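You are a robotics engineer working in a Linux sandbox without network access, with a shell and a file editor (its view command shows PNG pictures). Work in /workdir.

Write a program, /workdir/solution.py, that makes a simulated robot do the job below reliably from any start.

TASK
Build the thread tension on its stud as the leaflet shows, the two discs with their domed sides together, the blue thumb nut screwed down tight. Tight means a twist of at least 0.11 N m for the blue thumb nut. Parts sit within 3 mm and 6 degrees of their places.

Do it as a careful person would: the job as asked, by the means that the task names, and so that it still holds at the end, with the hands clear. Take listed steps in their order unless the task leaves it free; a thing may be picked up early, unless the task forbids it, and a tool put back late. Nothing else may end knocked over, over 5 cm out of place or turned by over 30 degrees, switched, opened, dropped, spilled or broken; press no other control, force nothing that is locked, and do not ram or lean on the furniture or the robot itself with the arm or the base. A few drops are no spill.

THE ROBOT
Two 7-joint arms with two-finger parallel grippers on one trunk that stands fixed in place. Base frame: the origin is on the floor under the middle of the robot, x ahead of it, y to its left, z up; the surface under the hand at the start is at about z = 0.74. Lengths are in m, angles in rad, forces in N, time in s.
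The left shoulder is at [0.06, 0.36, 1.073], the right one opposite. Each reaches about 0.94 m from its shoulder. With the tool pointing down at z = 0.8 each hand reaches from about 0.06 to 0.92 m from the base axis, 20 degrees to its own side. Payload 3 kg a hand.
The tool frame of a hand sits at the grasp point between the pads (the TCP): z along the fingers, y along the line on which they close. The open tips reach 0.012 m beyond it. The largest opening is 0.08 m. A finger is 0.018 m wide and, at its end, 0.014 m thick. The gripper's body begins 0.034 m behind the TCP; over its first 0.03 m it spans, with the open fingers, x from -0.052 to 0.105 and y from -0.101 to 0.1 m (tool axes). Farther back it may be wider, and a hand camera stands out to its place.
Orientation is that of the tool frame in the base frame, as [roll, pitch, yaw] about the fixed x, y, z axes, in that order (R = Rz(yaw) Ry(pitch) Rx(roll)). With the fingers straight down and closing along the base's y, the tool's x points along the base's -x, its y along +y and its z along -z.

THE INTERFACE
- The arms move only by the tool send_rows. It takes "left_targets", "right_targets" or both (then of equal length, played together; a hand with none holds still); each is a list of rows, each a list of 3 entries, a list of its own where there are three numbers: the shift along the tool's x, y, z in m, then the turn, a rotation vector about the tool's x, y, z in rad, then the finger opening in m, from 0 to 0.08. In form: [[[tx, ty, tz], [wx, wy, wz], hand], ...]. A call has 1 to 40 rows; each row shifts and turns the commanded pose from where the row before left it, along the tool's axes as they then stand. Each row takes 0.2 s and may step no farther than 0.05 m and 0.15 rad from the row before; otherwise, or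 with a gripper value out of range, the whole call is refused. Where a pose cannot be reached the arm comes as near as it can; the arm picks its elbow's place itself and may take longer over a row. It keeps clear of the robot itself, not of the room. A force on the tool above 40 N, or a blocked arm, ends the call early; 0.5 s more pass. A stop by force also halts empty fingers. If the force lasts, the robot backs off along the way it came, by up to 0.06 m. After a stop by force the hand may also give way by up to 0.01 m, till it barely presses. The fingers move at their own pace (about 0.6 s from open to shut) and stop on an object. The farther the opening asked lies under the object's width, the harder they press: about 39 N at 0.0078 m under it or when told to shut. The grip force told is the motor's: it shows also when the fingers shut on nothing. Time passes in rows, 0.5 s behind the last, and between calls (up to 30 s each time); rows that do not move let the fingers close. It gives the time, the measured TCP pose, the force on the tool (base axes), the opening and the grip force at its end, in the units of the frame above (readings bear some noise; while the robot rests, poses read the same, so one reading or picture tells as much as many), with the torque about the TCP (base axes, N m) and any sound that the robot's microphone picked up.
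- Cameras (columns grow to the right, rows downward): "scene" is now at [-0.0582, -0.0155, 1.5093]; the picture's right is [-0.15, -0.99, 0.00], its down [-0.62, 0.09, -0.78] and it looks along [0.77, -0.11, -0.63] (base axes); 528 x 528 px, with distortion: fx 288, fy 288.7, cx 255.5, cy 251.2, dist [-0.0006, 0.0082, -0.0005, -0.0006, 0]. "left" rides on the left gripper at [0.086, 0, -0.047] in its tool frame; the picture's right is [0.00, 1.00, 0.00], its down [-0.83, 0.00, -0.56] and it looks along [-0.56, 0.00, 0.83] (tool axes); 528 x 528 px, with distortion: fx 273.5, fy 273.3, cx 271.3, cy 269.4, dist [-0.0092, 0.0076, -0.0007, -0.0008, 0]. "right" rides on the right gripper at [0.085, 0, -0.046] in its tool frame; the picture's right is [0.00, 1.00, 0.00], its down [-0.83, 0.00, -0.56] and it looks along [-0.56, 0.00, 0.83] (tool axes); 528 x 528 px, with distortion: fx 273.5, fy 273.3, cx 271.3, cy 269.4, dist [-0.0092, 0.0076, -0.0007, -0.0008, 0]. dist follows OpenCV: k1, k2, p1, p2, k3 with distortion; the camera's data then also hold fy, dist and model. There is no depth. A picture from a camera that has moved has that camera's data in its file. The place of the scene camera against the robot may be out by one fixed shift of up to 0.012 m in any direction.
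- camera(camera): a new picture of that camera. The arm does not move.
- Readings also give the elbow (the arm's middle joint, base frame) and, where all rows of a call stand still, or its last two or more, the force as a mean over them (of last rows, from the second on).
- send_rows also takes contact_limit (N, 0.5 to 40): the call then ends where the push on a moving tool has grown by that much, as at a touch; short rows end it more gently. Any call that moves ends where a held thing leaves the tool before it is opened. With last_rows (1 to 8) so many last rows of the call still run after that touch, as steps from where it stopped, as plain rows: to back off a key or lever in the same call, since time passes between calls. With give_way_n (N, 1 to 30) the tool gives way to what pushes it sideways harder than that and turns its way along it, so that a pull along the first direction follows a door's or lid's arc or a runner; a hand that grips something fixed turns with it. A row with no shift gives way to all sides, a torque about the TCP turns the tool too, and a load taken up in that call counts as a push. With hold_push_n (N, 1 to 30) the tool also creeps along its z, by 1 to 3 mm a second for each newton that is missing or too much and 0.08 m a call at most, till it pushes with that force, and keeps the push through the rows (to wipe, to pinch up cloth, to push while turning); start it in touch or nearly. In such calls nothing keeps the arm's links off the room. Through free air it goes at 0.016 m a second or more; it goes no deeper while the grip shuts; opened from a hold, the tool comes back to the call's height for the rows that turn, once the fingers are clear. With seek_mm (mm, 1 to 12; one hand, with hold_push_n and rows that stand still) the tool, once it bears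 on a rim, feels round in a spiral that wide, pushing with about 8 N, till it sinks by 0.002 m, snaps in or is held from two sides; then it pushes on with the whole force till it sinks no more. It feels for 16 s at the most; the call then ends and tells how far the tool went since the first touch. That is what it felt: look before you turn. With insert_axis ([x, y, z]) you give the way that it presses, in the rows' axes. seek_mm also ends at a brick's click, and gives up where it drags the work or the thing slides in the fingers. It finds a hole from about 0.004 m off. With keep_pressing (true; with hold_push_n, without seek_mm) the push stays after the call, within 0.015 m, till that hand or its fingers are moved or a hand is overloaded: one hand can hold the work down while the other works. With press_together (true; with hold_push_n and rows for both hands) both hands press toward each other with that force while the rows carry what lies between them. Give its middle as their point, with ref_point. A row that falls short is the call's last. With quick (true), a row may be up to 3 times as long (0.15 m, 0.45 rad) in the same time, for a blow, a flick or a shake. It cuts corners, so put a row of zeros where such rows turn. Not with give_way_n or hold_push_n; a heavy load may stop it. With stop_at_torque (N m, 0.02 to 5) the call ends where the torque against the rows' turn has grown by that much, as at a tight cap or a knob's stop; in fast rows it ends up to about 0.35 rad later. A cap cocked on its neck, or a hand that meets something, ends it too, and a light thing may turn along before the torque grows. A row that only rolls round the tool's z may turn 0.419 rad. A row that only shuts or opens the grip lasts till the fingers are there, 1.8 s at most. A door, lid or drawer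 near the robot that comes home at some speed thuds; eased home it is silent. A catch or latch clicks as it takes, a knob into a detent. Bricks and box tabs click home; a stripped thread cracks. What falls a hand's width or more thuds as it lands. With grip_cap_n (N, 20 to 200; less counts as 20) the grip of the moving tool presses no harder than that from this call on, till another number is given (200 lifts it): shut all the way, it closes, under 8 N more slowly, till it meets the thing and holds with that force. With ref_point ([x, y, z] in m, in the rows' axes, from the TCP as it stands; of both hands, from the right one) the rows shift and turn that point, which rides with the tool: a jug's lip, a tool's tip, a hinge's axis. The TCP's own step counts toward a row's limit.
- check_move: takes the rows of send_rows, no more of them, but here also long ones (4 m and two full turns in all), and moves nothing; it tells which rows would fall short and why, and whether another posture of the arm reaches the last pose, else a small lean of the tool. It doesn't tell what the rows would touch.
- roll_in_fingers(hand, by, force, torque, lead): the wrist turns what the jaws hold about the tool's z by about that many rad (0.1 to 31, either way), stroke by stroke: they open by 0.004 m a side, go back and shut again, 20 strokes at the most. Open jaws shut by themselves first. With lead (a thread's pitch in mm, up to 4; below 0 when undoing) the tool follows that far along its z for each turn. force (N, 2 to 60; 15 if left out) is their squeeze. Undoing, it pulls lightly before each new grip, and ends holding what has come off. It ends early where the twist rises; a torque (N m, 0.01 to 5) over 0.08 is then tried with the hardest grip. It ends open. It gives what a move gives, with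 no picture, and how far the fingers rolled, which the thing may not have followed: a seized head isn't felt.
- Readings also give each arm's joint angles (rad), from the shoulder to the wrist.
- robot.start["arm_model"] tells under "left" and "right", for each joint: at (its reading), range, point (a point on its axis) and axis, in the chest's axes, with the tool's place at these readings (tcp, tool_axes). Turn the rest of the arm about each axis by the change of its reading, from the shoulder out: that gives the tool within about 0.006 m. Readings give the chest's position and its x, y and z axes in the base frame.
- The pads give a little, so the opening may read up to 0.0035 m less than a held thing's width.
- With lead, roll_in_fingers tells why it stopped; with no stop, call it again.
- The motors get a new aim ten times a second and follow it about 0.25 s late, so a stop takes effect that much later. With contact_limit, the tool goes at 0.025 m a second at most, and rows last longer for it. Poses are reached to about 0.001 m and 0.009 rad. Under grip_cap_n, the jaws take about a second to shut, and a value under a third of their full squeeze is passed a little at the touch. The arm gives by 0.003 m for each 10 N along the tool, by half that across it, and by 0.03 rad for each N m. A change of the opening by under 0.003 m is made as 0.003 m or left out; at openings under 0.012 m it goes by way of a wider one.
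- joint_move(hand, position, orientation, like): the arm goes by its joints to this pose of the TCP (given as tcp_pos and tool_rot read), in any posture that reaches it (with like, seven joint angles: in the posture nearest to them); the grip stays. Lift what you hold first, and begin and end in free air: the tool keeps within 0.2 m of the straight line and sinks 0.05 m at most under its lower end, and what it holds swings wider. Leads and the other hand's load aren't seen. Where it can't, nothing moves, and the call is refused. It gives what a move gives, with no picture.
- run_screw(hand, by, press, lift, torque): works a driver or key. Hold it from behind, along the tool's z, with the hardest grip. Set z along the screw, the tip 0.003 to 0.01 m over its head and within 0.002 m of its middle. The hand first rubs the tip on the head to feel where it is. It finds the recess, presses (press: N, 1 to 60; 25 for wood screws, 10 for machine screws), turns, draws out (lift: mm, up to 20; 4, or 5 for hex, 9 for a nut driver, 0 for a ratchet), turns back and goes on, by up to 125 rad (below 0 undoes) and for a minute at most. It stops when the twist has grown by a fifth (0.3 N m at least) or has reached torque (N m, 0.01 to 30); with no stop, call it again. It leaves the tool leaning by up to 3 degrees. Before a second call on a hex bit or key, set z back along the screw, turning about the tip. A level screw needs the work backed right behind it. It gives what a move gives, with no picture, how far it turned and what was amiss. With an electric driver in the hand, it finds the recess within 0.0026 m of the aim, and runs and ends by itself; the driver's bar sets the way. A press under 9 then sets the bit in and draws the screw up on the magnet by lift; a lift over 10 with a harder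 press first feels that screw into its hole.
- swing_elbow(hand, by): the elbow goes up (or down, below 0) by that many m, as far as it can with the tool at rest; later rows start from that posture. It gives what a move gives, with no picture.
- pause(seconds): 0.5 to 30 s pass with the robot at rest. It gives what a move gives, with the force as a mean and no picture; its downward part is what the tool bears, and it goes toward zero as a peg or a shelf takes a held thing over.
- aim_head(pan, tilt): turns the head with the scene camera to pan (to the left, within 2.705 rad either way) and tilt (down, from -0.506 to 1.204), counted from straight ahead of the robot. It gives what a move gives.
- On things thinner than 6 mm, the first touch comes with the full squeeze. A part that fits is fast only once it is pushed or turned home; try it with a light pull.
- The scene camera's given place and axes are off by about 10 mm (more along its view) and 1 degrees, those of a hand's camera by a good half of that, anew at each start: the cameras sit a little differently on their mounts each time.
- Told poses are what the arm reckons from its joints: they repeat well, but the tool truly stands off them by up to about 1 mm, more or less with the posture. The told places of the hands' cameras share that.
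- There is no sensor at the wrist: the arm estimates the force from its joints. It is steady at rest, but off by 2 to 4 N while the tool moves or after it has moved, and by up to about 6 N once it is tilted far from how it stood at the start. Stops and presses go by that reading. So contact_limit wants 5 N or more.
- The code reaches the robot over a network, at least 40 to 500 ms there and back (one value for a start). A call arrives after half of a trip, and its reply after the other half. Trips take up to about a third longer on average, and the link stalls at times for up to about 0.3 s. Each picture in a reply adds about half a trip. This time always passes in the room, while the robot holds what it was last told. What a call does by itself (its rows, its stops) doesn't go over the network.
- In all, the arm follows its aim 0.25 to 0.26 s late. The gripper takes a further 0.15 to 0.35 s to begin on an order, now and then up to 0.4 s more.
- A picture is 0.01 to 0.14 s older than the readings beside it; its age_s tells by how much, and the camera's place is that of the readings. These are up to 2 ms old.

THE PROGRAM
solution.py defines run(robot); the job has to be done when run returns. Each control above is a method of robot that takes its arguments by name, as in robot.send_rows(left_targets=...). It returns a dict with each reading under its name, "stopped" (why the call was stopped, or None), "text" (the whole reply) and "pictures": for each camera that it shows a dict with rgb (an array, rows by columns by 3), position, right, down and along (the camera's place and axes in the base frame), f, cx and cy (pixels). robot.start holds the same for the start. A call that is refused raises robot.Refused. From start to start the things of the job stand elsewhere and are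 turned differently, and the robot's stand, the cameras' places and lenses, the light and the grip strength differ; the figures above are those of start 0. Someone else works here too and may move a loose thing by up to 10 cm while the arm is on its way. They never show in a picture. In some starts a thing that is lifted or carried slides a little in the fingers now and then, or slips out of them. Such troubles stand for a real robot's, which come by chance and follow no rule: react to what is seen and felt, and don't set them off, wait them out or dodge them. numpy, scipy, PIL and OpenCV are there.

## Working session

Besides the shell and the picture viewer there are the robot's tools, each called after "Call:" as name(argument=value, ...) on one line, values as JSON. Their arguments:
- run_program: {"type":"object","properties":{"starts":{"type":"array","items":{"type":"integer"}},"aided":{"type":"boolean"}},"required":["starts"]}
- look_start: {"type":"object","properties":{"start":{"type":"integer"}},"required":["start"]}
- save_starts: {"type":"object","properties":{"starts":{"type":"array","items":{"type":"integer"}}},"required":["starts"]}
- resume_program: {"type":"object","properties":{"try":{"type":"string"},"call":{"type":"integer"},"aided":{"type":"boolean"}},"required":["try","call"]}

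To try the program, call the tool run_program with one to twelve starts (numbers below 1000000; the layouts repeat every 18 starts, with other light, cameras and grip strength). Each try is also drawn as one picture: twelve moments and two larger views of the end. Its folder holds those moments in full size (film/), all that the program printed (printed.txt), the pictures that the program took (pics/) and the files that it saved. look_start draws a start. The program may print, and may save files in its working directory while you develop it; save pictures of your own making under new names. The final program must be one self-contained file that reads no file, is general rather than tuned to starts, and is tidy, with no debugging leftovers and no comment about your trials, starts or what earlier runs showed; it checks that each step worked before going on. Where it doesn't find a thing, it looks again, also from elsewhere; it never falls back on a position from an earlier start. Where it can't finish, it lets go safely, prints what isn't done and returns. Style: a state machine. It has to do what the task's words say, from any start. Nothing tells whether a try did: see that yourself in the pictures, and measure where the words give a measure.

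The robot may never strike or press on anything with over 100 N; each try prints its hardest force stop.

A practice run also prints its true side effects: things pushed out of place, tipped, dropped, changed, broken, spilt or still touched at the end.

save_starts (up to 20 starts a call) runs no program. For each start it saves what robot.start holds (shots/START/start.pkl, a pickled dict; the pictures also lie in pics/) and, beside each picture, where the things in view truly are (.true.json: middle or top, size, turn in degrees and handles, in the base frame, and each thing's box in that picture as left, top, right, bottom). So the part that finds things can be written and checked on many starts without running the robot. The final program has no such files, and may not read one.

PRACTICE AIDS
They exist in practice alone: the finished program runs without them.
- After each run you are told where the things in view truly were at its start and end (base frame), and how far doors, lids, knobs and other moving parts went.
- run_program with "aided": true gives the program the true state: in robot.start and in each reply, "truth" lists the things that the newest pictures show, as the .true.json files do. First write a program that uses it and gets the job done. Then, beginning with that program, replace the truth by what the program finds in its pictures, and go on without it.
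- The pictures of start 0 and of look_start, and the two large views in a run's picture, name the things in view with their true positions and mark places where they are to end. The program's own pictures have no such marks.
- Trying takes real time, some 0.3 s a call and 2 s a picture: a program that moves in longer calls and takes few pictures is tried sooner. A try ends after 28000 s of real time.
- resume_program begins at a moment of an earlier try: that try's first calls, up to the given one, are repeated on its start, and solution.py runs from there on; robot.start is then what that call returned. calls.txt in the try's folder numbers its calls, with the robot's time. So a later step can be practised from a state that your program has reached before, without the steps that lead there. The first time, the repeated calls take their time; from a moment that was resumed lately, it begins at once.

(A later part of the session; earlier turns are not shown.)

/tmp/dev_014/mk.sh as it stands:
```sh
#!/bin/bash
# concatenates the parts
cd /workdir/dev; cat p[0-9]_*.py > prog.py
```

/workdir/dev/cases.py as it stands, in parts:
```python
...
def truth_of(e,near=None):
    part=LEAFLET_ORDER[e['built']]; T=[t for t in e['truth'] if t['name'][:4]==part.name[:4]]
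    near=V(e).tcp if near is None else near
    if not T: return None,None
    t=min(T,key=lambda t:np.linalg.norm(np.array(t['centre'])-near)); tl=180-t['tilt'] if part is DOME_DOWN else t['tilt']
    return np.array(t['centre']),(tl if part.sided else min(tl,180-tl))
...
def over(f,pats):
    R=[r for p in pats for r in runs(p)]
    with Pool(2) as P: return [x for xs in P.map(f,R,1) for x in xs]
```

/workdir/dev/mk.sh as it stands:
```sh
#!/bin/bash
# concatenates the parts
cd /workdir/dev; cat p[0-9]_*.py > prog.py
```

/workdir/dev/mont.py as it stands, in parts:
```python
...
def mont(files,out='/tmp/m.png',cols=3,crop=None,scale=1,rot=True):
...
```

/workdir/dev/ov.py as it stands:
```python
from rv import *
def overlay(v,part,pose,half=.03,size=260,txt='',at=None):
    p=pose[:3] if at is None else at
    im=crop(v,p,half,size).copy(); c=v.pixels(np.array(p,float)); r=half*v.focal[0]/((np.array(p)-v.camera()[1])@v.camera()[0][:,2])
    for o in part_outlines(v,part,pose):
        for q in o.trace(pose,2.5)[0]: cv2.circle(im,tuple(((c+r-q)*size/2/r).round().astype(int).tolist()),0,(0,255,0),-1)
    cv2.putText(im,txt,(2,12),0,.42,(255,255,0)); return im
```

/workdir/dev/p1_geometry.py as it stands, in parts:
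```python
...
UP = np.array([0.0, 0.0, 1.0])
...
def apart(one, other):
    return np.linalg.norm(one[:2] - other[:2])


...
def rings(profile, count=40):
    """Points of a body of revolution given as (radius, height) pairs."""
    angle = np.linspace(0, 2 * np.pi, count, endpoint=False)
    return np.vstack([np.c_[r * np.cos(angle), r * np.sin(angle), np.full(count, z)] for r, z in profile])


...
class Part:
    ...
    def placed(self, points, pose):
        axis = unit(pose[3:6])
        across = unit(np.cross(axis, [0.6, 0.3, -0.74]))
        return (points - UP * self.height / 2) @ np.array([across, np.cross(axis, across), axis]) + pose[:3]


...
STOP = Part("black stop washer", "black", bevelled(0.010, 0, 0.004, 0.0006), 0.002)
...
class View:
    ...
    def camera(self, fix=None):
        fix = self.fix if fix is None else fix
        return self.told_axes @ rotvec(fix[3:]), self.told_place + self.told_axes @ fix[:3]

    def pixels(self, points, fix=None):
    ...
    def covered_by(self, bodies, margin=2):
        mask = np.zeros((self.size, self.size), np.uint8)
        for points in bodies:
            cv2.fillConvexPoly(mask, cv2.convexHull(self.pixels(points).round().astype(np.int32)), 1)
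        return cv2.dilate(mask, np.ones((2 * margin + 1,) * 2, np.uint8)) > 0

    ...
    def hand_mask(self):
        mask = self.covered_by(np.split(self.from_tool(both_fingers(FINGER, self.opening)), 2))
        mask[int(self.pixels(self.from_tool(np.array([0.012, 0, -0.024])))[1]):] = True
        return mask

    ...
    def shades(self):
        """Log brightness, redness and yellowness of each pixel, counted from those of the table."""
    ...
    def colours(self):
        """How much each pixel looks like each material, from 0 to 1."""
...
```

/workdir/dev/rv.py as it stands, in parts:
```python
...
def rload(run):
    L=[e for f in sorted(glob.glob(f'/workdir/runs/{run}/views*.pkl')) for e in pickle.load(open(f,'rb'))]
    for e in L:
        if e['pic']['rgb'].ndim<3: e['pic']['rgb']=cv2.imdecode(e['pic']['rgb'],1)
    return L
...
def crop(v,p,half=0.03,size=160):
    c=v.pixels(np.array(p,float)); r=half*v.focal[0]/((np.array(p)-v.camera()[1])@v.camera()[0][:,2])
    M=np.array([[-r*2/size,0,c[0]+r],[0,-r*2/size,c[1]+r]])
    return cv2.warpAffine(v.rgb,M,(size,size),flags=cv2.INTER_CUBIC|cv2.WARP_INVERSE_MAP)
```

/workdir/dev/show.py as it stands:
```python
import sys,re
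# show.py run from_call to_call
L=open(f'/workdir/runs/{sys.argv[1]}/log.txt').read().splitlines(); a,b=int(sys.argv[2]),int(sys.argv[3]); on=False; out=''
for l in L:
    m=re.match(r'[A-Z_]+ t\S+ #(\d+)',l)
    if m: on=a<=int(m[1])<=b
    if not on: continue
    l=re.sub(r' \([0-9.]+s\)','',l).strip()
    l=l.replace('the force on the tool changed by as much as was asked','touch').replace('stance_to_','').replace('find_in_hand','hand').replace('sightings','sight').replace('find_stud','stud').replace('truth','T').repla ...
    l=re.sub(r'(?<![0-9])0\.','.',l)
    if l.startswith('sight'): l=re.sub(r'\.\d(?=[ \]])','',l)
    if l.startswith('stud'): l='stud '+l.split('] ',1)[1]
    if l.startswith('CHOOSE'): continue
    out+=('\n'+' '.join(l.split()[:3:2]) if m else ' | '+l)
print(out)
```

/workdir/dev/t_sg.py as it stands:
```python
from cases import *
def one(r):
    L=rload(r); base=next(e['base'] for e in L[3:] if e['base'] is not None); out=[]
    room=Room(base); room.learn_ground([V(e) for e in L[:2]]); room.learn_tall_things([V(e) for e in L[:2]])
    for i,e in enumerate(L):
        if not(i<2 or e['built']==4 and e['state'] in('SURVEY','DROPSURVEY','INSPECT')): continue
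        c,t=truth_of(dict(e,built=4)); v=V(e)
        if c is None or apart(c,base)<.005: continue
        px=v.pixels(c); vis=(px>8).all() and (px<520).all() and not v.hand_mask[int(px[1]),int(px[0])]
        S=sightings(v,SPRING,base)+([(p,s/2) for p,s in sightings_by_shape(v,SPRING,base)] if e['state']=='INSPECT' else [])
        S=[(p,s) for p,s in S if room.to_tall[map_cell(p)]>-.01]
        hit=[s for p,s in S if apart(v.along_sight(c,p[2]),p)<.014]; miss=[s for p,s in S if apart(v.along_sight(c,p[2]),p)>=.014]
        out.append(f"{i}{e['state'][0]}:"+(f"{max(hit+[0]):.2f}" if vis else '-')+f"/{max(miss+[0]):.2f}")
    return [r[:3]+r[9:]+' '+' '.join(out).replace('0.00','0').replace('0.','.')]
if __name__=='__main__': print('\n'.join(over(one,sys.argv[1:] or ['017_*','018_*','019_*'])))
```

View /tmp/m.png

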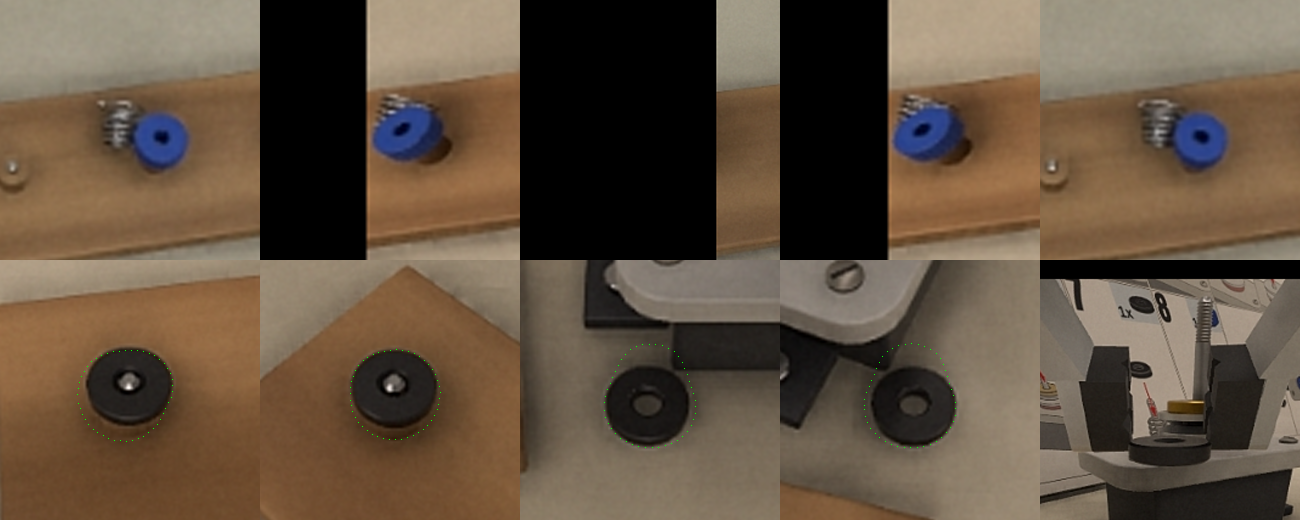

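```bash
cd /workdir; python3 dev/show.py 032_start97 232 440 | cut -c1-420 | sed 's/ w\.0[0-9]* T/ T/g'
```

```text
CARRY #232 | place [708.9 58.0 822.8 0 .09] | STAGED [708.9 58.0 879.7 0 .09]
ALIGN #235 | The cone spring has left the fingers; looking for it.
SURVEY #236 | view74 #239 left [550.1 210.2 1079.7 0 -0] T[([.659,.171,.761],104)] | view75 #242 right [550.1 -209.2 1079.3 0 -0] T[([.659,.171,.761],104)] | sight [837 138 770].28 [772 -53 770].22 | sight [656 163 770].60 [841 83 770].24
INSPECT #243 | view76 #245 left [702.3 57.7 858.9 0 -0] T[([.659,.171,.761],104)] | stud [702.2 58.3 826.4] .97 | locate [693.9 59.7 804.3 0 0 1.00] .02 | sight | sight_by_shape
MEASURE #245 | view77 #247 left [656.6 164.0 857.9 0 -0] T[([.659,.171,.761],104)] | sight | view78 #249 left [656.7 162.8 857.8 -1.05 -.01] T[([.659,.171,.761],104)] | sight [832 -46 770].29 [768 -49 770].21 | measure [653.7 172.3 771.0 .94 -.25 -.25] .41
GRASP #249 | grasp [653.7 172.3 778.7 1.31 0] | view79 #252 left [653.2 172.3 778.7 1.31 -.01] T[([.659,.171,.761],104)] | locate [656.7 165.5 771.0 .94 -.25 -.25] .23 | #253 t450.0 STOP stopped in row 1 (left hand): the force on the tool passed its limit at 60 N (the readings are from after the stop) |  z=[.6537,.172,.786] w=.0
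MEASURE #255 | view80 #257 left [654.0 172.7 857.2 0 0] T[([.658,.173,.761],104)] | sight [647 176 770].92 | view81 #259 left [647.0 176.1 858.0 -.92 0] T[([.658,.173,.761],104)] | sight [649 179 770].89 [776 -47 770].34 | measure [657.9 174.6 761.0 .94 -.25 -.25] .67
GRASP #259 | grasp [652.4 176.9 769.6 -.39 -.61] | #261 t469.6 STOP stopped in row 9 (left hand): touch |  z=[.657,.1743,.7774] w=.033
MEASURE #263 | view82 #265 left [658.3 174.5 858.6 0 -0] T[([.657,.174,.761],104)] | sight [647 176 770].92 | view83 #267 left [646.9 176.2 858.1 -1.05 -0] T[([.657,.174,.761],104)] | sight [648 181 770].89 [830 -45 770].24 [776 -73 770].21 | measure [656.9 174.4 761.0 .94 -.25 -.25] .74
GRASP #267 | grasp [656.5 176.9 768.7 -1.44 0] | view84 #270 left [657.6 177.1 768.8 -1.44 0] T[([.657,.174,.761],104)] | locate [656.6 172.8 760.7 .94 -.25 -.25] .49
CHECK_HOLD #273
LAY_DOWN #273 | place [622.5 -57.5 757.0 0 .42]
MEASURE #276 | view85 #278 left [621.2 -57.7 857.7 0 0] T[([.621,-.056,.749],104)] | sight [608 -56 770].96 [767 -60 770].26 | view86 #280 left [608.7 -56.1 857.2 -1.04 -0] T[([.621,-.056,.749],104)] | sight [613 -46 770].97 [769 -56 770].27 | measure [621.0 -56.3 748.6 .04 .98 -.17] .70
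GRASP #280 | grasp [621.0 -60.6 755.3 -1.57 .42] | view87 #283 left [620.7 -61.3 755.7 -1.58 .42] T[([.621,-.056,.749],104)] | locate [621.2 -68.3 748.7 .04 .98 -.17] .10
CHECK_HOLD #285 | view88 #286 left [620.8 -40.9 800.9 -1.58 .42] T[([.621,-.036,.794],104)] | hand [7.1 .6 4.4 .96 0 -.27] .57
LAY_DOWN #286 | place [622.5 -57.5 755.6 .65 -.79] | #288 t527.3 STOP stopped in row 12 (left hand): touch |  z=[.6221,-.0576,.7618] w=.0213
MEASURE #289 | view89 #291 left [621.9 -57.4 859.0 0 -0] T[([.634,-.056,.749],0)] | sight [617 -56 770].97 [767 -60 770].26 | view90 #293 left [617.4 -55.9 857.2 -1.05 0] T[([.634,-.056,.749],0)] | sight [622 -42 770].88 [771 -56 770].25 | measure [633.5 -55.5 748.9 0 0 1.00] .70
GRASP #293 | grasp [633.5 -55.5 751.7 0 0] | #295 t545.7 STOP stopped in row 13 (left hand): touch |  z=[.6332,-.0553,.7525] w=.0334 | view91 #296 left [633.1 -55.1 752.4 0 -0] T[([.634,-.056,.749],0)] | locate [633.4 -55.7 749.4 0 0 1.00] .64
CHECK_HOLD #298 | view92 #299 left [633.1 -55.8 800.5 0 -0] T[([.633,-.057,.797],2)] | hand [.0 -.3 3.8 .01 0 -1.00] .56
CARRY #299 | place [701.9 58.6 813.6 0 -.01] | #300 t552.4 STOP stopped in row 9 (left hand): the held thing left the tool |  z=[.6941,.0448,.8506] w=046
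ALIGN #300 | The cone spring has left the fingers; looking for it.
SURVEY #301 | view93 #304 left [550.1 210.5 1080.1 0 -0] T[([.694,.03,.787],180)] | view94 #307 right [550.6 -209.7 1078.6 0 -0] T[([.694,.03,.787],180)] | sight [920 -118 770].24 [772 -53 770].21 | sight [841 129 770].26 [843 81 770].24
INSPECT #308 | view95 #310 left [702.6 58.3 858.1 0 0] T[([.694,.03,.787],180)] | stud [702.1 58.2 826.4] .96 | locate [693.9 60.2 804.3 0 0 1.00] .01 | sight | sight_by_shape
MEASURE #310 | view96 #312 left [823.3 128.5 858.5 0 .21] T[([.694,.03,.787],180)] | sight | view97 #314 left [829.0 142.7 858.3 -.79 .21] T[([.694,.03,.787],180)] | sight [777 -45 770].26 | measure [842.9 117.2 787.0 .84 -.48 -.25] .13
MEASURE #314 | view98 #317 right [777.9 -45.6 858.0 0 0] T[([.694,.03,.787],180)] | sight [774 -60 770].24 | view99 #319 right [773.8 -59.5 858.3 .79 0] T[([.694,.03,.787],180)] | sight | measure [776.2 -60.6 765.8 -.38 -.22 .90] .54
GRASP #319 | grasp [776.0 -60.7 766.3 .65 .42] | view100 #322 right [776.2 -61.1 767.1 .66 .41] T[] | locate [818.2 -28.0 765.9 -.38 -.22 .90] .02
CHECK_HOLD #324 | view101 #325 right [763.6 -70.3 799.8 .65 .41] T[] | hand [.5 .1 1.5 .05 0 -1.00] .14
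LAY_DOWN #325 | place [622.5 -57.5 753.2 0 -.05]
MEASURE #328 | view102 #331 left [623.0 -58.7 859.9 0 -0] T[([.694,.03,.787],180)] | sight | view103 #333 left [622.6 -57.5 858.1 -1.04 0] T[([.694,.03,.787],180)] | sight | measure [619.6 -56.0 744.3 -.44 .36 .82] .49
GRASP #333 | grasp [622.7 -58.4 751.7 -.65 0] | view104 #336 left [622.7 -58.0 752.5 -.66 -0] T[] | locate [626.0 -61.3 744.2 -.44 .36 .82] .17
CHECK_HOLD #338 | view105 #339 left [622.0 -57.7 800.3 -.65 -0] T[] | hand [-1.0 -.1 2.8 .21 0 -.98] .17
LAY_DOWN #339 | place [622.5 -57.5 754.4 0 -.21] | #341 t646.6 STOP stopped in row 12 (left hand): touch |  z=[.6228,-.0574,.7542] w=.0189
MEASURE #342 | view106 #344 left [622.7 -57.4 858.6 0 0] T[([.694,.03,.787],180)] | sight | view107 #346 left [623.2 -57.6 857.2 -1.04 -0] T[([.694,.03,.787],180)] | sight | measure [618.9 -55.0 744.6 -.46 .35 .81] .39
GRASP #346 | grasp [622.1 -57.4 751.7 -.65 0] | view108 #349 left [621.8 -57.7 752.4 -.65 -0] T[] | locate [625.2 -60.1 744.4 -.46 .35 .81] .15
CHECK_HOLD #351 | view109 #352 left [621.1 -57.8 800.1 -.65 -0] T[] | hand [.3 -.1 3.9 .71 0 -.70] .20
LAY_DOWN #352 | place [622.5 -57.5 755.6 .65 -.79] | #354 t674.3 STOP stopped in row 12 (left hand): touch |  z=[.623,-.0574,.7628] w=.0187
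MEASURE #355 | view110 #357 left [623.2 -57.0 858.2 0 -0] T[([.694,.03,.787],180)] | sight | view111 #359 left [622.6 -58.3 857.9 -1.05 0] T[([.694,.03,.787],180)] | sight | measure [612.6 -66.7 737.9 -.48 -.10 .87] .41
GRASP #359 | grasp [615.9 -66.3 751.7 .13 0] | view112 #362 left [616.6 -66.0 752.6 .13 -0] T[] | locate [610.7 -67.4 738.1 -.48 -.10 .87] .11
CHECK_HOLD #364 | view113 #365 left [616.0 -65.6 799.5 .13 -0] T[([.694,.03,.787],180)] | hand [.5 .0 8.3 .71 0 -.70] .16
LAY_DOWN #365 | place [622.5 -57.5 755.6 .65 -.79] | #367 t703.5 STOP stopped in row 12 (left hand): touch |  z=[.6224,-.0579,.7615] w=.0185
MEASURE #368 | view114 #370 left [622.3 -57.6 858.6 0 -0] T[([.694,.03,.787],180)] | sight | view115 #372 left [622.6 -57.9 857.6 -1.05 -0] T[([.694,.03,.787],180)] | sight | measure [608.4 -72.3 736.6 -.46 -.11 .88] .26
SURVEY #372 | view116 #375 left [549.6 210.2 1079.6 0 0] T[([.694,.03,.787],180)] | view117 #378 right [549.5 -210.9 1078.8 0 .01] T[([.694,.03,.787],180)] | sight [595 -48 770].28 [922 -119 770].22 | sight [850 -121 770].30 [597 -79 770].29
INSPECT #379 | view118 #381 left [701.7 59.0 857.2 -.91 -0] T[([.694,.03,.787],180)] | stud [702.2 58.8 826.4] .91 | locate [693.4 60.8 804.2 0 0 1.00] .09 | sight | sight_by_shape [712 -20 741].41
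MEASURE #381 | view119 #383 left [712.8 -20.3 858.0 0 -0] T[([.694,.03,.787],180)] | sight | view120 #385 left [712.3 -19.3 858.3 1.18 -0] T[([.694,.03,.787],180)] | sight | measure [703.0 -5.7 771.0 0 -.97 -.25] .18
MEASURE #385 | view121 #388 right [831.9 -121.5 858.8 0 .21] T[([.694,.03,.787],180)] | sight | view122 #390 right [838.2 -135.0 858.2 .79 .21] T[([.694,.03,.787],180)] | sight | measure [876.0 -118.4 749.0 .84 -.48 -.25] .01
MEASURE #390 | view123 #393 left [597.0 -80.8 858.5 0 -0] T[([.694,.03,.787],180)] | sight | view124 #395 left [597.1 -79.7 857.7 -.91 0] T[] | sight | measure [603.0 -68.8 743.5 -.55 .27 .79] .41
GRASP #395 | grasp [606.9 -70.4 751.7 -.39 0] | #397 t786.2 STOP stopped in row 13 (left hand): touch |  z=[.6069,-.0702,.7527] w=.0328 | view125 #398 left [607.0 -70.3 752.4 -.40 -0] T[] | locate [610.4 -71.9 743.5 -.55 .27 .79] .18
CHECK_HOLD #400 | view126 #401 left [606.9 -70.3 800.7 -.40 -.01] T[([.694,.03,.787],180)] | hand [3.7 .0 2.5 .75 0 -.66] .21
LAY_DOWN #401 | place [652.5 -72.5 755.6 .92 -.79] | #403 t797.2 STOP stopped in row 12 (left hand): touch |  z=[.6526,-.0734,.7594] w=.0185
MEASURE #404 | view127 #406 left [652.1 -72.1 857.8 0 -0] T[([.694,.03,.787],180)] | sight | view128 #408 left [653.5 -72.9 857.6 1.06 -.01] T[([.694,.03,.787],180)] | sight [763 208 770].21 | measure [643.4 -85.5 742.8 -.29 -.14 .95] .33
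GRASP #408 | grasp [645.4 -84.7 751.7 .39 0] | view129 #411 left [645.1 -84.5 752.6 .39 -0] T[] | locate [651.2 -82.6 742.8 -.29 -.14 .95] .17
CHECK_HOLD #413 | view130 #414 left [644.5 -84.7 800.3 .39 -0] T[([.694,.03,.787],180)] | hand [-.8 -.0 3.6 .23 0 -.97] .23
CARRY #414 | place [702.1 58.6 813.6 0 -.23]
ALIGN #415 | view131 #416 left [702.5 58.6 850.8 0 -.24] T[([.694,.03,.787],180)] | hand [-.8 -.0 3.7 .23 0 -.97] .39 | stud [701.8 58.0 826.1] .97
ALIGN #417 | view132 #418 left [701.5 58.0 843.7 0 -.24] T[([.694,.03,.787],180)] | hand [-.8 -.0 3.7 .23 0 -.97] .29 | stud [702.0 57.9 826.4] .95
THREAD #418 | #419 t826.8 STOP stopped in row 4 (left hand): touch |  z=[.7019,.0578,.8388] w=.0185
ALIGN #420 | view133 #421 left [701.7 58.1 844.6 0 -.24] T[([.694,.03,.787],180)] | hand [-.2 -.1 4.5 .23 0 -.97] .26 | stud [702.2 58.0 826.4] .98
ALIGN #422 | view134 #423 left [700.6 57.9 844.6 0 -.24] T[([.694,.03,.787],180)] | hand [-.1 -.1 4.5 .23 0 -.97] .27 | stud [702.1 58.2 826.3] 1.00
ALIGN #424 | view135 #425 left [700.6 58.0 844.5 0 -.24] T[([.694,.03,.787],180)] | hand [-.1 -.1 4.5 .24 0 -.97] .26 | stud [702.1 58.1 826.4] .98
THREAD #425 | #426 t832.6 STOP stopped in row 4 (left hand): touch |  z=[.7006,.0587,.8379] w=.0185
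ALIGN #427 | view136 #428 left [700.3 58.8 843.9 0 -.24] T[([.694,.03,.787],180)] | hand [-.0 -.1 4.5 .24 0 -.97] .27 | stud [701.9 58.4 826.2] .98
ALIGN #429 | view137 #430 left [703.7 58.1 844.3 0 -.24] T[([.694,.03,.787],180)] | hand [-.1 -.1 4.5 .24 0 -.97] .31 | stud [701.9 58.0 826.4] .96
THREAD #430
INSPECT #432 | view138 #434 left [702.8 58.5 858.7 0 -0] T[([.694,.03,.787],180)] | stud [702.1 57.8 826.3] .97 | locate [694.7 58.1 804.1 0 0 1.00] .25 | sight | sight_by_shape [712 58 784].62 [710 58 786].59 [702 57 794].49 [737 63 750].46
SURVEY #434 | view139 #437 left [549.2 210.0 1079.9 0 0] T[([.694,.03,.787],180)] | view140 #440 right [549.2 -209.5 1079.8 0 0] T[([.694,.03,.787],180)] | sight | sight [840 129 770].31 [850 -122 770].29 [841 55 770].21
```

```bash
cd /workdir; python3 dev/show.py 032_start99 255 300 | cut -c1-400 | sed 's/ w\.0[0-9]* T/ T/g'; cd dev; export OMP_NUM_THREADS=1; cat > /tmp/a.py <<'E'
import sys; sys.path.insert(0,'/workdir/dev')
from cases import *
ims=[]
def both(v,p,h=.04):
    a=crop(v,p,h,200); rgb=v.rgb; v.rgb=(np.dstack([v.colours['wire']]*3)*255).astype(np.uint8); b=crop(v,p,h,200); v.rgb=rgb; return [a,b]
L=rload('032_start97')
for i in (93,94,95,118): ims+=both(V(L[i]),[.694,.03,.787])
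for i in (77,78): ims+=both(V(L[i]),[.659,.171,.761])
L=rload('032_start99'); n=0
for i,e in enumerate(L):
    if e['n']>257 and e['state'] in('MEASURE','INSPECT','SURVEY') and (apart(V(e).tcp,np.r_[.694,.131])<.08 or e['n']<266) and n<6: ims+=both(V(e),[.694,.131,.749]); n+=1; print(i,e['state'])
mont(ims,cols=8,rot=False)
E
python3 /tmp/a.py
```

```text
ALIGN #256 | The cone spring has left the fingers; looking for it.
SURVEY #257 | view84 #260 left [550.2 209.7 1079.7 0 -0] T[([.694,.131,.749],104)] | view85 #263 right [550.0 -210.1 1079.8 0 -0] T[([.694,.131,.749],104)] | sight [929 -47 770].40 [698 -62 770].25 | sight [828 -45 770].27 [773 191 770].26 [701 -66 770].23
INSPECT #264 | view86 #266 left [725.3 83.7 858.7 0 0] T[([.694,.131,.749],104)] | stud [725.4 85.2 824.9] .97 | locate [717.0 83.0 802.9 0 0 1.00] 0 | sight [678 124 770].42 | sight_by_shape
MEASURE #266 | view87 #268 left [679.4 123.3 858.3 0 0] T[([.694,.131,.749],104)] | sight | view88 #270 left [677.3 124.7 857.5 -.92 -0] T[([.694,.131,.749],104)] | sight | measure [692.7 131.6 749.0 .94 .25 -.25] .30
MEASURE #270 | SHORT right [893.6 -62.1 858.0] [889.8 -66.0 859.1 .39 .41] [ .272  1.417  .246  .445 -.25   .878 -.014] | view89 #273 right [889.8 -65.9 858.2 .39 .41] T[([.694,.131,.749],104)] | sight | SHORT right [892.0 -57.3 858.0] [888.6 -61.1 858.2 .33 .42] [ .321  1.388  .086  .492 -.11   .846  .049] | view90 #275 right [888.8 -61.3 857.5 .33 .42] T[([.694,.131,.749],104)] | s
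MEASURE #275 | view91 #277 right [809.9 -45.9 858.4 0 .21] T[([.694,.131,.749],104)] | sight | view92 #279 right [816.0 -59.3 858.0 .79 .21] T[([.694,.131,.749],104)] | sight [957 47 770].38 [940 81 770].32 | measure [861.1 -39.7 749.0 .94 -.25 -.25] .01
MEASURE #279 | view93 #282 left [773.5 192.4 858.1 0 -0] T[([.694,.131,.749],104)] | sight [918 58 770].35 | view94 #284 left [774.1 191.6 857.9 .79 0] T[([.694,.131,.749],104)] | sight | measure [777.7 205.3 787.0 -.84 -.48 -.25] .04
MEASURE #284 | view95 #286 left [697.0 -61.7 858.6 0 0] T[([.694,.131,.749],104)] | sight | view96 #288 left [698.6 -62.3 857.8 -.92 0] T[([.694,.131,.749],104)] | sight | measure [704.0 -63.6 760.9 0 0 1.00] .18
SURVEY #288 | view97 #291 left [460.8 340.9 1060.1 0 -.01] T[([.694,.131,.749],104)] | view98 #294 right [459.2 -338.3 1059.9 0 -0] T[([.694,.131,.749],104)] | sight [797 33 770].33 [733 351 770].32 | sight [802 26 770].24 [699 -68 770].21
INSPECT #295 | view99 #297 left [726.3 85.9 858.5 -.78 0] T[([.694,.131,.749],104)] | stud [725.2 85.4 824.4] .92 | locate [718.8 89.3 802.2 0 0 1.00] .01 | sight [686 134 770].45 | sight_by_shape
MEASURE #297 | view100 #299 left [686.8 134.6 858.6 0 -0] T[([.694,.131,.749],104)] | sight | view101 #301 left [686.8 134.8 857.7 -.92 0] T[([.694,.131,.749],104)] | sight | measure [707.3 133.3 749.0 -.25 .94 -.25] .26
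84 SURVEY
85 SURVEY
86 INSPECT
87 MEASURE
88 MEASURE
99 INSPECT
```

View /tmp/m.png

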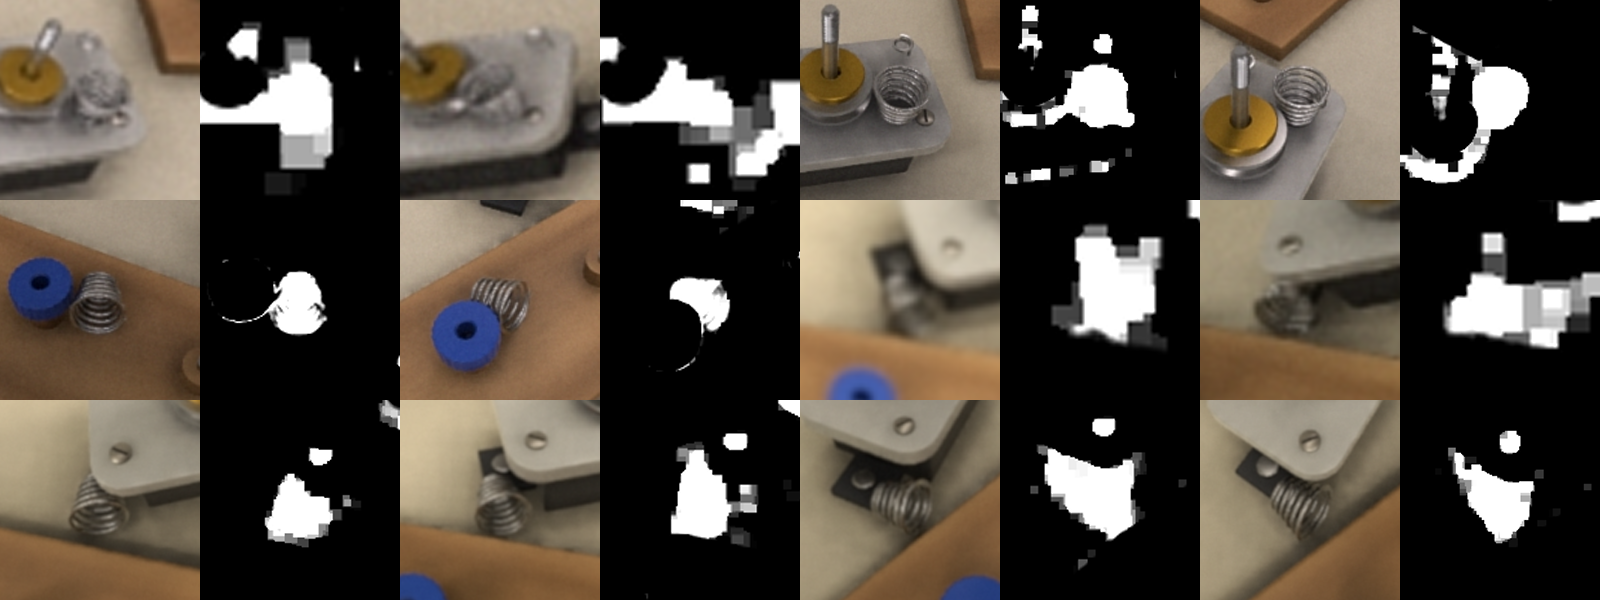

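```bash
cd /workdir/dev; export OMP_NUM_THREADS=1; cat > /tmp/a.py <<'E'
import sys; sys.path.insert(0,'/workdir/dev')
from cases import *
def one(r):
    out=[]
    for i,e in enumerate(rload(r)):
        if e['built'] not in (4,5) and i>1: continue
        v=V(e)
        for b in (4,5):
            c,t=truth_of(dict(e,built=b))
            if c is None: continue
            px=v.pixels(c)
            if not((px>18).all() and (px<510).all() and not v.hand_mask[int(px[1]),int(px[0])]): continue
            d=np.linalg.norm(c-v.camera()[1]); rad=(.007 if b==4 else .006)*v.focal[0]/d
            yy,xx=np.mgrid[:528,:528]; m=(np.hypot(xx-px[0],yy-px[1])<rad)&~v.hand_mask
            if b==5:
                m=v.covered_by([STOP.placed(rings(STOP.profile),np.r_[c,UP])],0)&~v.hand_mask
                if t>10: continue
            light=v.shades[...,0]
            cl=ndimage.grey_closing(light,7)
            out.append((b,'far' if d>.25 else 'hand' if np.linalg.norm(c-v.tcp)<.02 else 'near',np.percentile(cl[m],[20,50,80]),r,i))
    return out
if __name__=='__main__':
    R=over(one,['019_*','026_*','031_*','032_*'])
    for b in (4,5):
        for k in ('far','near','hand'):
            A=np.array([r[2] for r in R if r[0]==b and r[1]==k])
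            if len(A): print(b,k,len(A)); print(np.percentile(A,[0,2,10,50,90,98,100],axis=0).T)
E
time python3 /tmp/a.py
```

```text
4 far 186
[[-1.306 -1.265 -0.736 -0.405 -0.28  -0.195  0.018]
 [-1.237 -1.173 -0.706 -0.364 -0.222 -0.099  0.035]
 [-1.199 -0.947 -0.535 -0.307 -0.176 -0.055  0.046]]
4 near 480
[[-1.487 -1.402 -0.903 -0.561 -0.341 -0.232  0.087]
 [-1.339 -1.106 -0.602 -0.35  -0.222 -0.116  0.094]
 [-0.792 -0.434 -0.327 -0.184 -0.068  0.019  0.241]]
4 hand 221
[[-0.907 -0.708 -0.561 -0.396 -0.232 -0.034  0.125]
 [-0.632 -0.56  -0.424 -0.273 -0.065  0.103  0.402]
 [-0.449 -0.391 -0.257 -0.111  0.044  0.202  0.539]]
5 far 234
[[-1.309 -1.229 -1.146 -0.849 -0.667 -0.553 -0.177]
 [-1.203 -1.166 -0.991 -0.651 -0.46  -0.331 -0.078]
 [-0.971 -0.736 -0.627 -0.46  -0.3   -0.1    0.129]]
5 near 288
[[-1.598 -1.49  -1.408 -1.189 -1.054 -0.953 -0.82 ]
 [-1.447 -1.395 -1.302 -1.154 -1.005 -0.914 -0.421]
 [-1.268 -1.222 -1.094 -0.955 -0.501 -0.378 -0.246]]
5 hand 211
[[-1.879 -1.824 -1.545 -1.43  -1.264 -1.084 -0.794]
 [-1.768 -1.703 -1.47  -1.341 -1.121 -0.805 -0.522]
 [-1.533 -1.339 -1.284 -1.149 -0.986 -0.605 -0.416]]
real	0m24.156s
user	0m43.069s
sys	0m4.037s
```

```bash
cd /workdir/dev; export OMP_NUM_THREADS=1; ./mk.sh; (python3 t_m.py 4 '017_*' '018_*' '019_*' '026_*' '032_*'; python3 t_sg.py '017_*' '019_*' '026_*' '032_*') > /tmp/before.txt 2>&1; cat /tmp/before.txt | cut -c1-2500
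```

```text
019_54.v82 b4 s0.40 e1.8 104/104 | 019_55.v63 b4 s0.43 e3.4 0/16 | 019_59.v113 b4 s0.45 FALSE | 019_59.v115 b4 s0.39 FALSE | 019_59.v117 b4 s0.46 FALSE | 026_73.v80 b4 s0.31 FALSE | 026_73.v101 b4 s0.32 FALSE | 026_73.v103 b4 s0.35 FALSE | 032_92.v88 b4 s0.40 FALSE | 032_92.v92 b4 s0.37 FALSE | 032_92.v99 b4 s0.47 FALSE | 032_92.v103 b4 s0.40 FALSE | 032_92.v139 b4 s0.37 FALSE | 032_92.v146 b4 s0.43 FALSE | 032_92.v150 b4 s0.47 FALSE | 032_92.v152 b4 s0.39 FALSE | 032_92.v169 b4 s0.43 FALSE | 032_92.v182 b4 s0.34 FALSE | 032_92.v184 b4 s0.52 FALSE | 032_92.v197 b4 s0.42 FALSE | 032_92.v202 b4 s0.35 FALSE | 032_93.v82 b4 s0.59 e3.3 0/0 | 032_97.v77 b4 s0.41 e11.4 104/104 | 032_97.v98 b4 s0.56 FALSE | 032_97.v102 b4 s0.49 FALSE | 032_97.v106 b4 s0.39 FALSE | 032_97.v110 b4 s0.41 FALSE | 032_97.v123 b4 s0.41 FALSE | 032_97.v127 b4 s0.33 FALSE | 032_97.v142 b4 s0.47 FALSE | 032_99.v87 b4 s0.30 e1.4 104/104 | 032_99.v100 b4 s0.26 e13.5 104/104
4 79 s [0.265 0.466 0.707] err [ 0.9  1.8 13.5] false 102 0.56 t 4.6
01738 0S:.90/.28 1S:-/.26 27D:.98/0
01740 0S:.93/.29 1S:-/.27 33D:.84/.29
01741 0S:.93/.24 1S:.69/.30
01743 0S:.94/.25 1S:-/.21 33D:.44/.22
01745 0S:.97/.25 1S:-/.23 33D:0/.25
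01747 0S:.86/.28 1S:-/.24 29D:0/.24
01748 0S:.93/.27 1S:-/.23
01749 0S:.87/.26 1S:-/.30 31D:.25/.32
01954 0S:.95/.32 1S:.91/.27 60S:.93/0 61S:.95/.30 62I:-/0 66S:.76/.27 67S:.93/0 68I:-/0 72S:.95/.22 73S:.88/.23 74I:-/0 79S:.50/.49 80S:.94/.34 81I:.92/0 89S:.98/.22 90S:-/.37 91I:-/0 100S:.98/.27 101S:-/0 102I:-/0
01955 0S:.90/.27 1S:-/.26 60S:.34/.28 61S:0/.25 62I:.50/0 67S:.52/.28 68S:-/.21 69I:.64/0
01956 0S:.90/.29 1S:-/.26 68S:.62/0 69S:0/.28 70I:0/0 84S:.62/.28 85S:0/.23 86I:0/0
01957 0S:.91/.24 1S:-/.25 79S:.96/.26 80S:-/.21 81I:.93/0
01958 0S:.97/.50 1S:-/.28
01959 0S:.88/.32 1S:.89/.26 77S:.84/.26 78S:.52/.29 79I:.62/0 84S:0/.46 85S:-/.26 86I:.39/0
01960 0S:.97/.27 1S:-/.26 141S:.92/.26 142S:.99/.27 143I:.79/0 148S:.98/0 149S:.82/.32 150I:.93/0 156S:.65/0 157S:.55/.24 158I:0/0
01961 0S:.94/.25 1S:-/.35
02672 0S:.99/.28 1S:.92/.26 73S:.95/.25 74S:.92/.32 75I:-/0 83S:1.00/.26 84S:.99/.28 85I:.99/0
02673 0S:.75/.36 1S:-/.25 77S:0/.26 78S:-/.25 79I:-/0 82S:0/.24 83S:-/.20 84I:0/0 85S:0/.27 86S:-/.25 87I:-/0 88S:0/.28 89S:-/.21 90I:0/.38 97I:-/0 98S:-/.25 99S:0/.36 100I:-/.25 105S:0/.24 106S:-/.20 107I:-/0 110S:0/.27 111S:-/.28 112I:-/0 113S:0/.26 114S:-/.21 115I:-/0 118I:-/0
02674 0S:.85/0 1S:-/.27
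02675 0S:.86/.28 1S:-/.25 90S:.99/.28 91S:-/.27 92I:-/0 97S:.97/.28 98S:-/.27 99I:-/0
02676 0S:.95/.26 1S:-/.25 56S:.97/.27 57S:.98/.27 58I:-/0 70S:.99/.27 71S:.98/.27 72I:-/0
02677 0S:.93/.28 1S:.67/.27
02678 0S:.97/.27 1S:-/.27 78S:.96/.27 79S:.83/.27 80I:.90/0
02679 0S:.94/.24 1S:-/.23
03292 0S:.88/.29 1S:-/.27 85S:0/.25 86S:0/.27 87I:-/0 96S:-/0 97S:0/0 98I:-/.33 135I:-/.28 136S:0/0 137S:0/0 138I:-/0 143S:-/.27 144S:0/.23 145I:-/.22 166S:-/0 167S:0/0 168I:0/.30 171S:0/0 172S:0/.31 173I:0/0 194S:0/0 195S:0/0 196I:-/.21 200S:0/.33 201I:-/.22
03293 0S:.87/.26 1S:-/.26 79S:.94/.25 80S:-/.27 81I:-/0 86S:.95/.24 87S:.95/.25 88I:.44/0
03294 0S:.96/.29 1S:-/.25 67S:.93/.28 68S:.86/.26 69I:-/0 74S:.98/.30 75S:.86/0 76I:.56/0
03295 0S:.90/.23 1S:.86/.28
03296 0S:.98/.28 1S:-/.25
03297 0S:.93/.28 1S:-/.32 65S:.87/.22 66S:.90/.24 67I:.90/0 74S:0/.28 75S:.60/.24 76I:0/0 93S:0/.21 94S:0/.26 95I:0/0 116S:0/.28 117S:0/.30 118I:.20/0 138I:0/.29 139S:0/0 140S:0/.31 141I:.20/.23 156S:0/.31 157S:0/.30 158I:.21/.21
03298 0S:.98/.27 1S:-/.40
03299 0S:.96/.44 1S:-/.42 75S:0/.41 76S:.55/.31 77I:.32/0 84S:0/.40 85S:0/.27 86I:.41/0 97S:0/.33 98S:-/.24 99I:.45/0 112I:0/0 117S:0/.27 118S:0/.26 119I:0/.26 124S:0/.33 125S:0/.30 126I:0/0
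```

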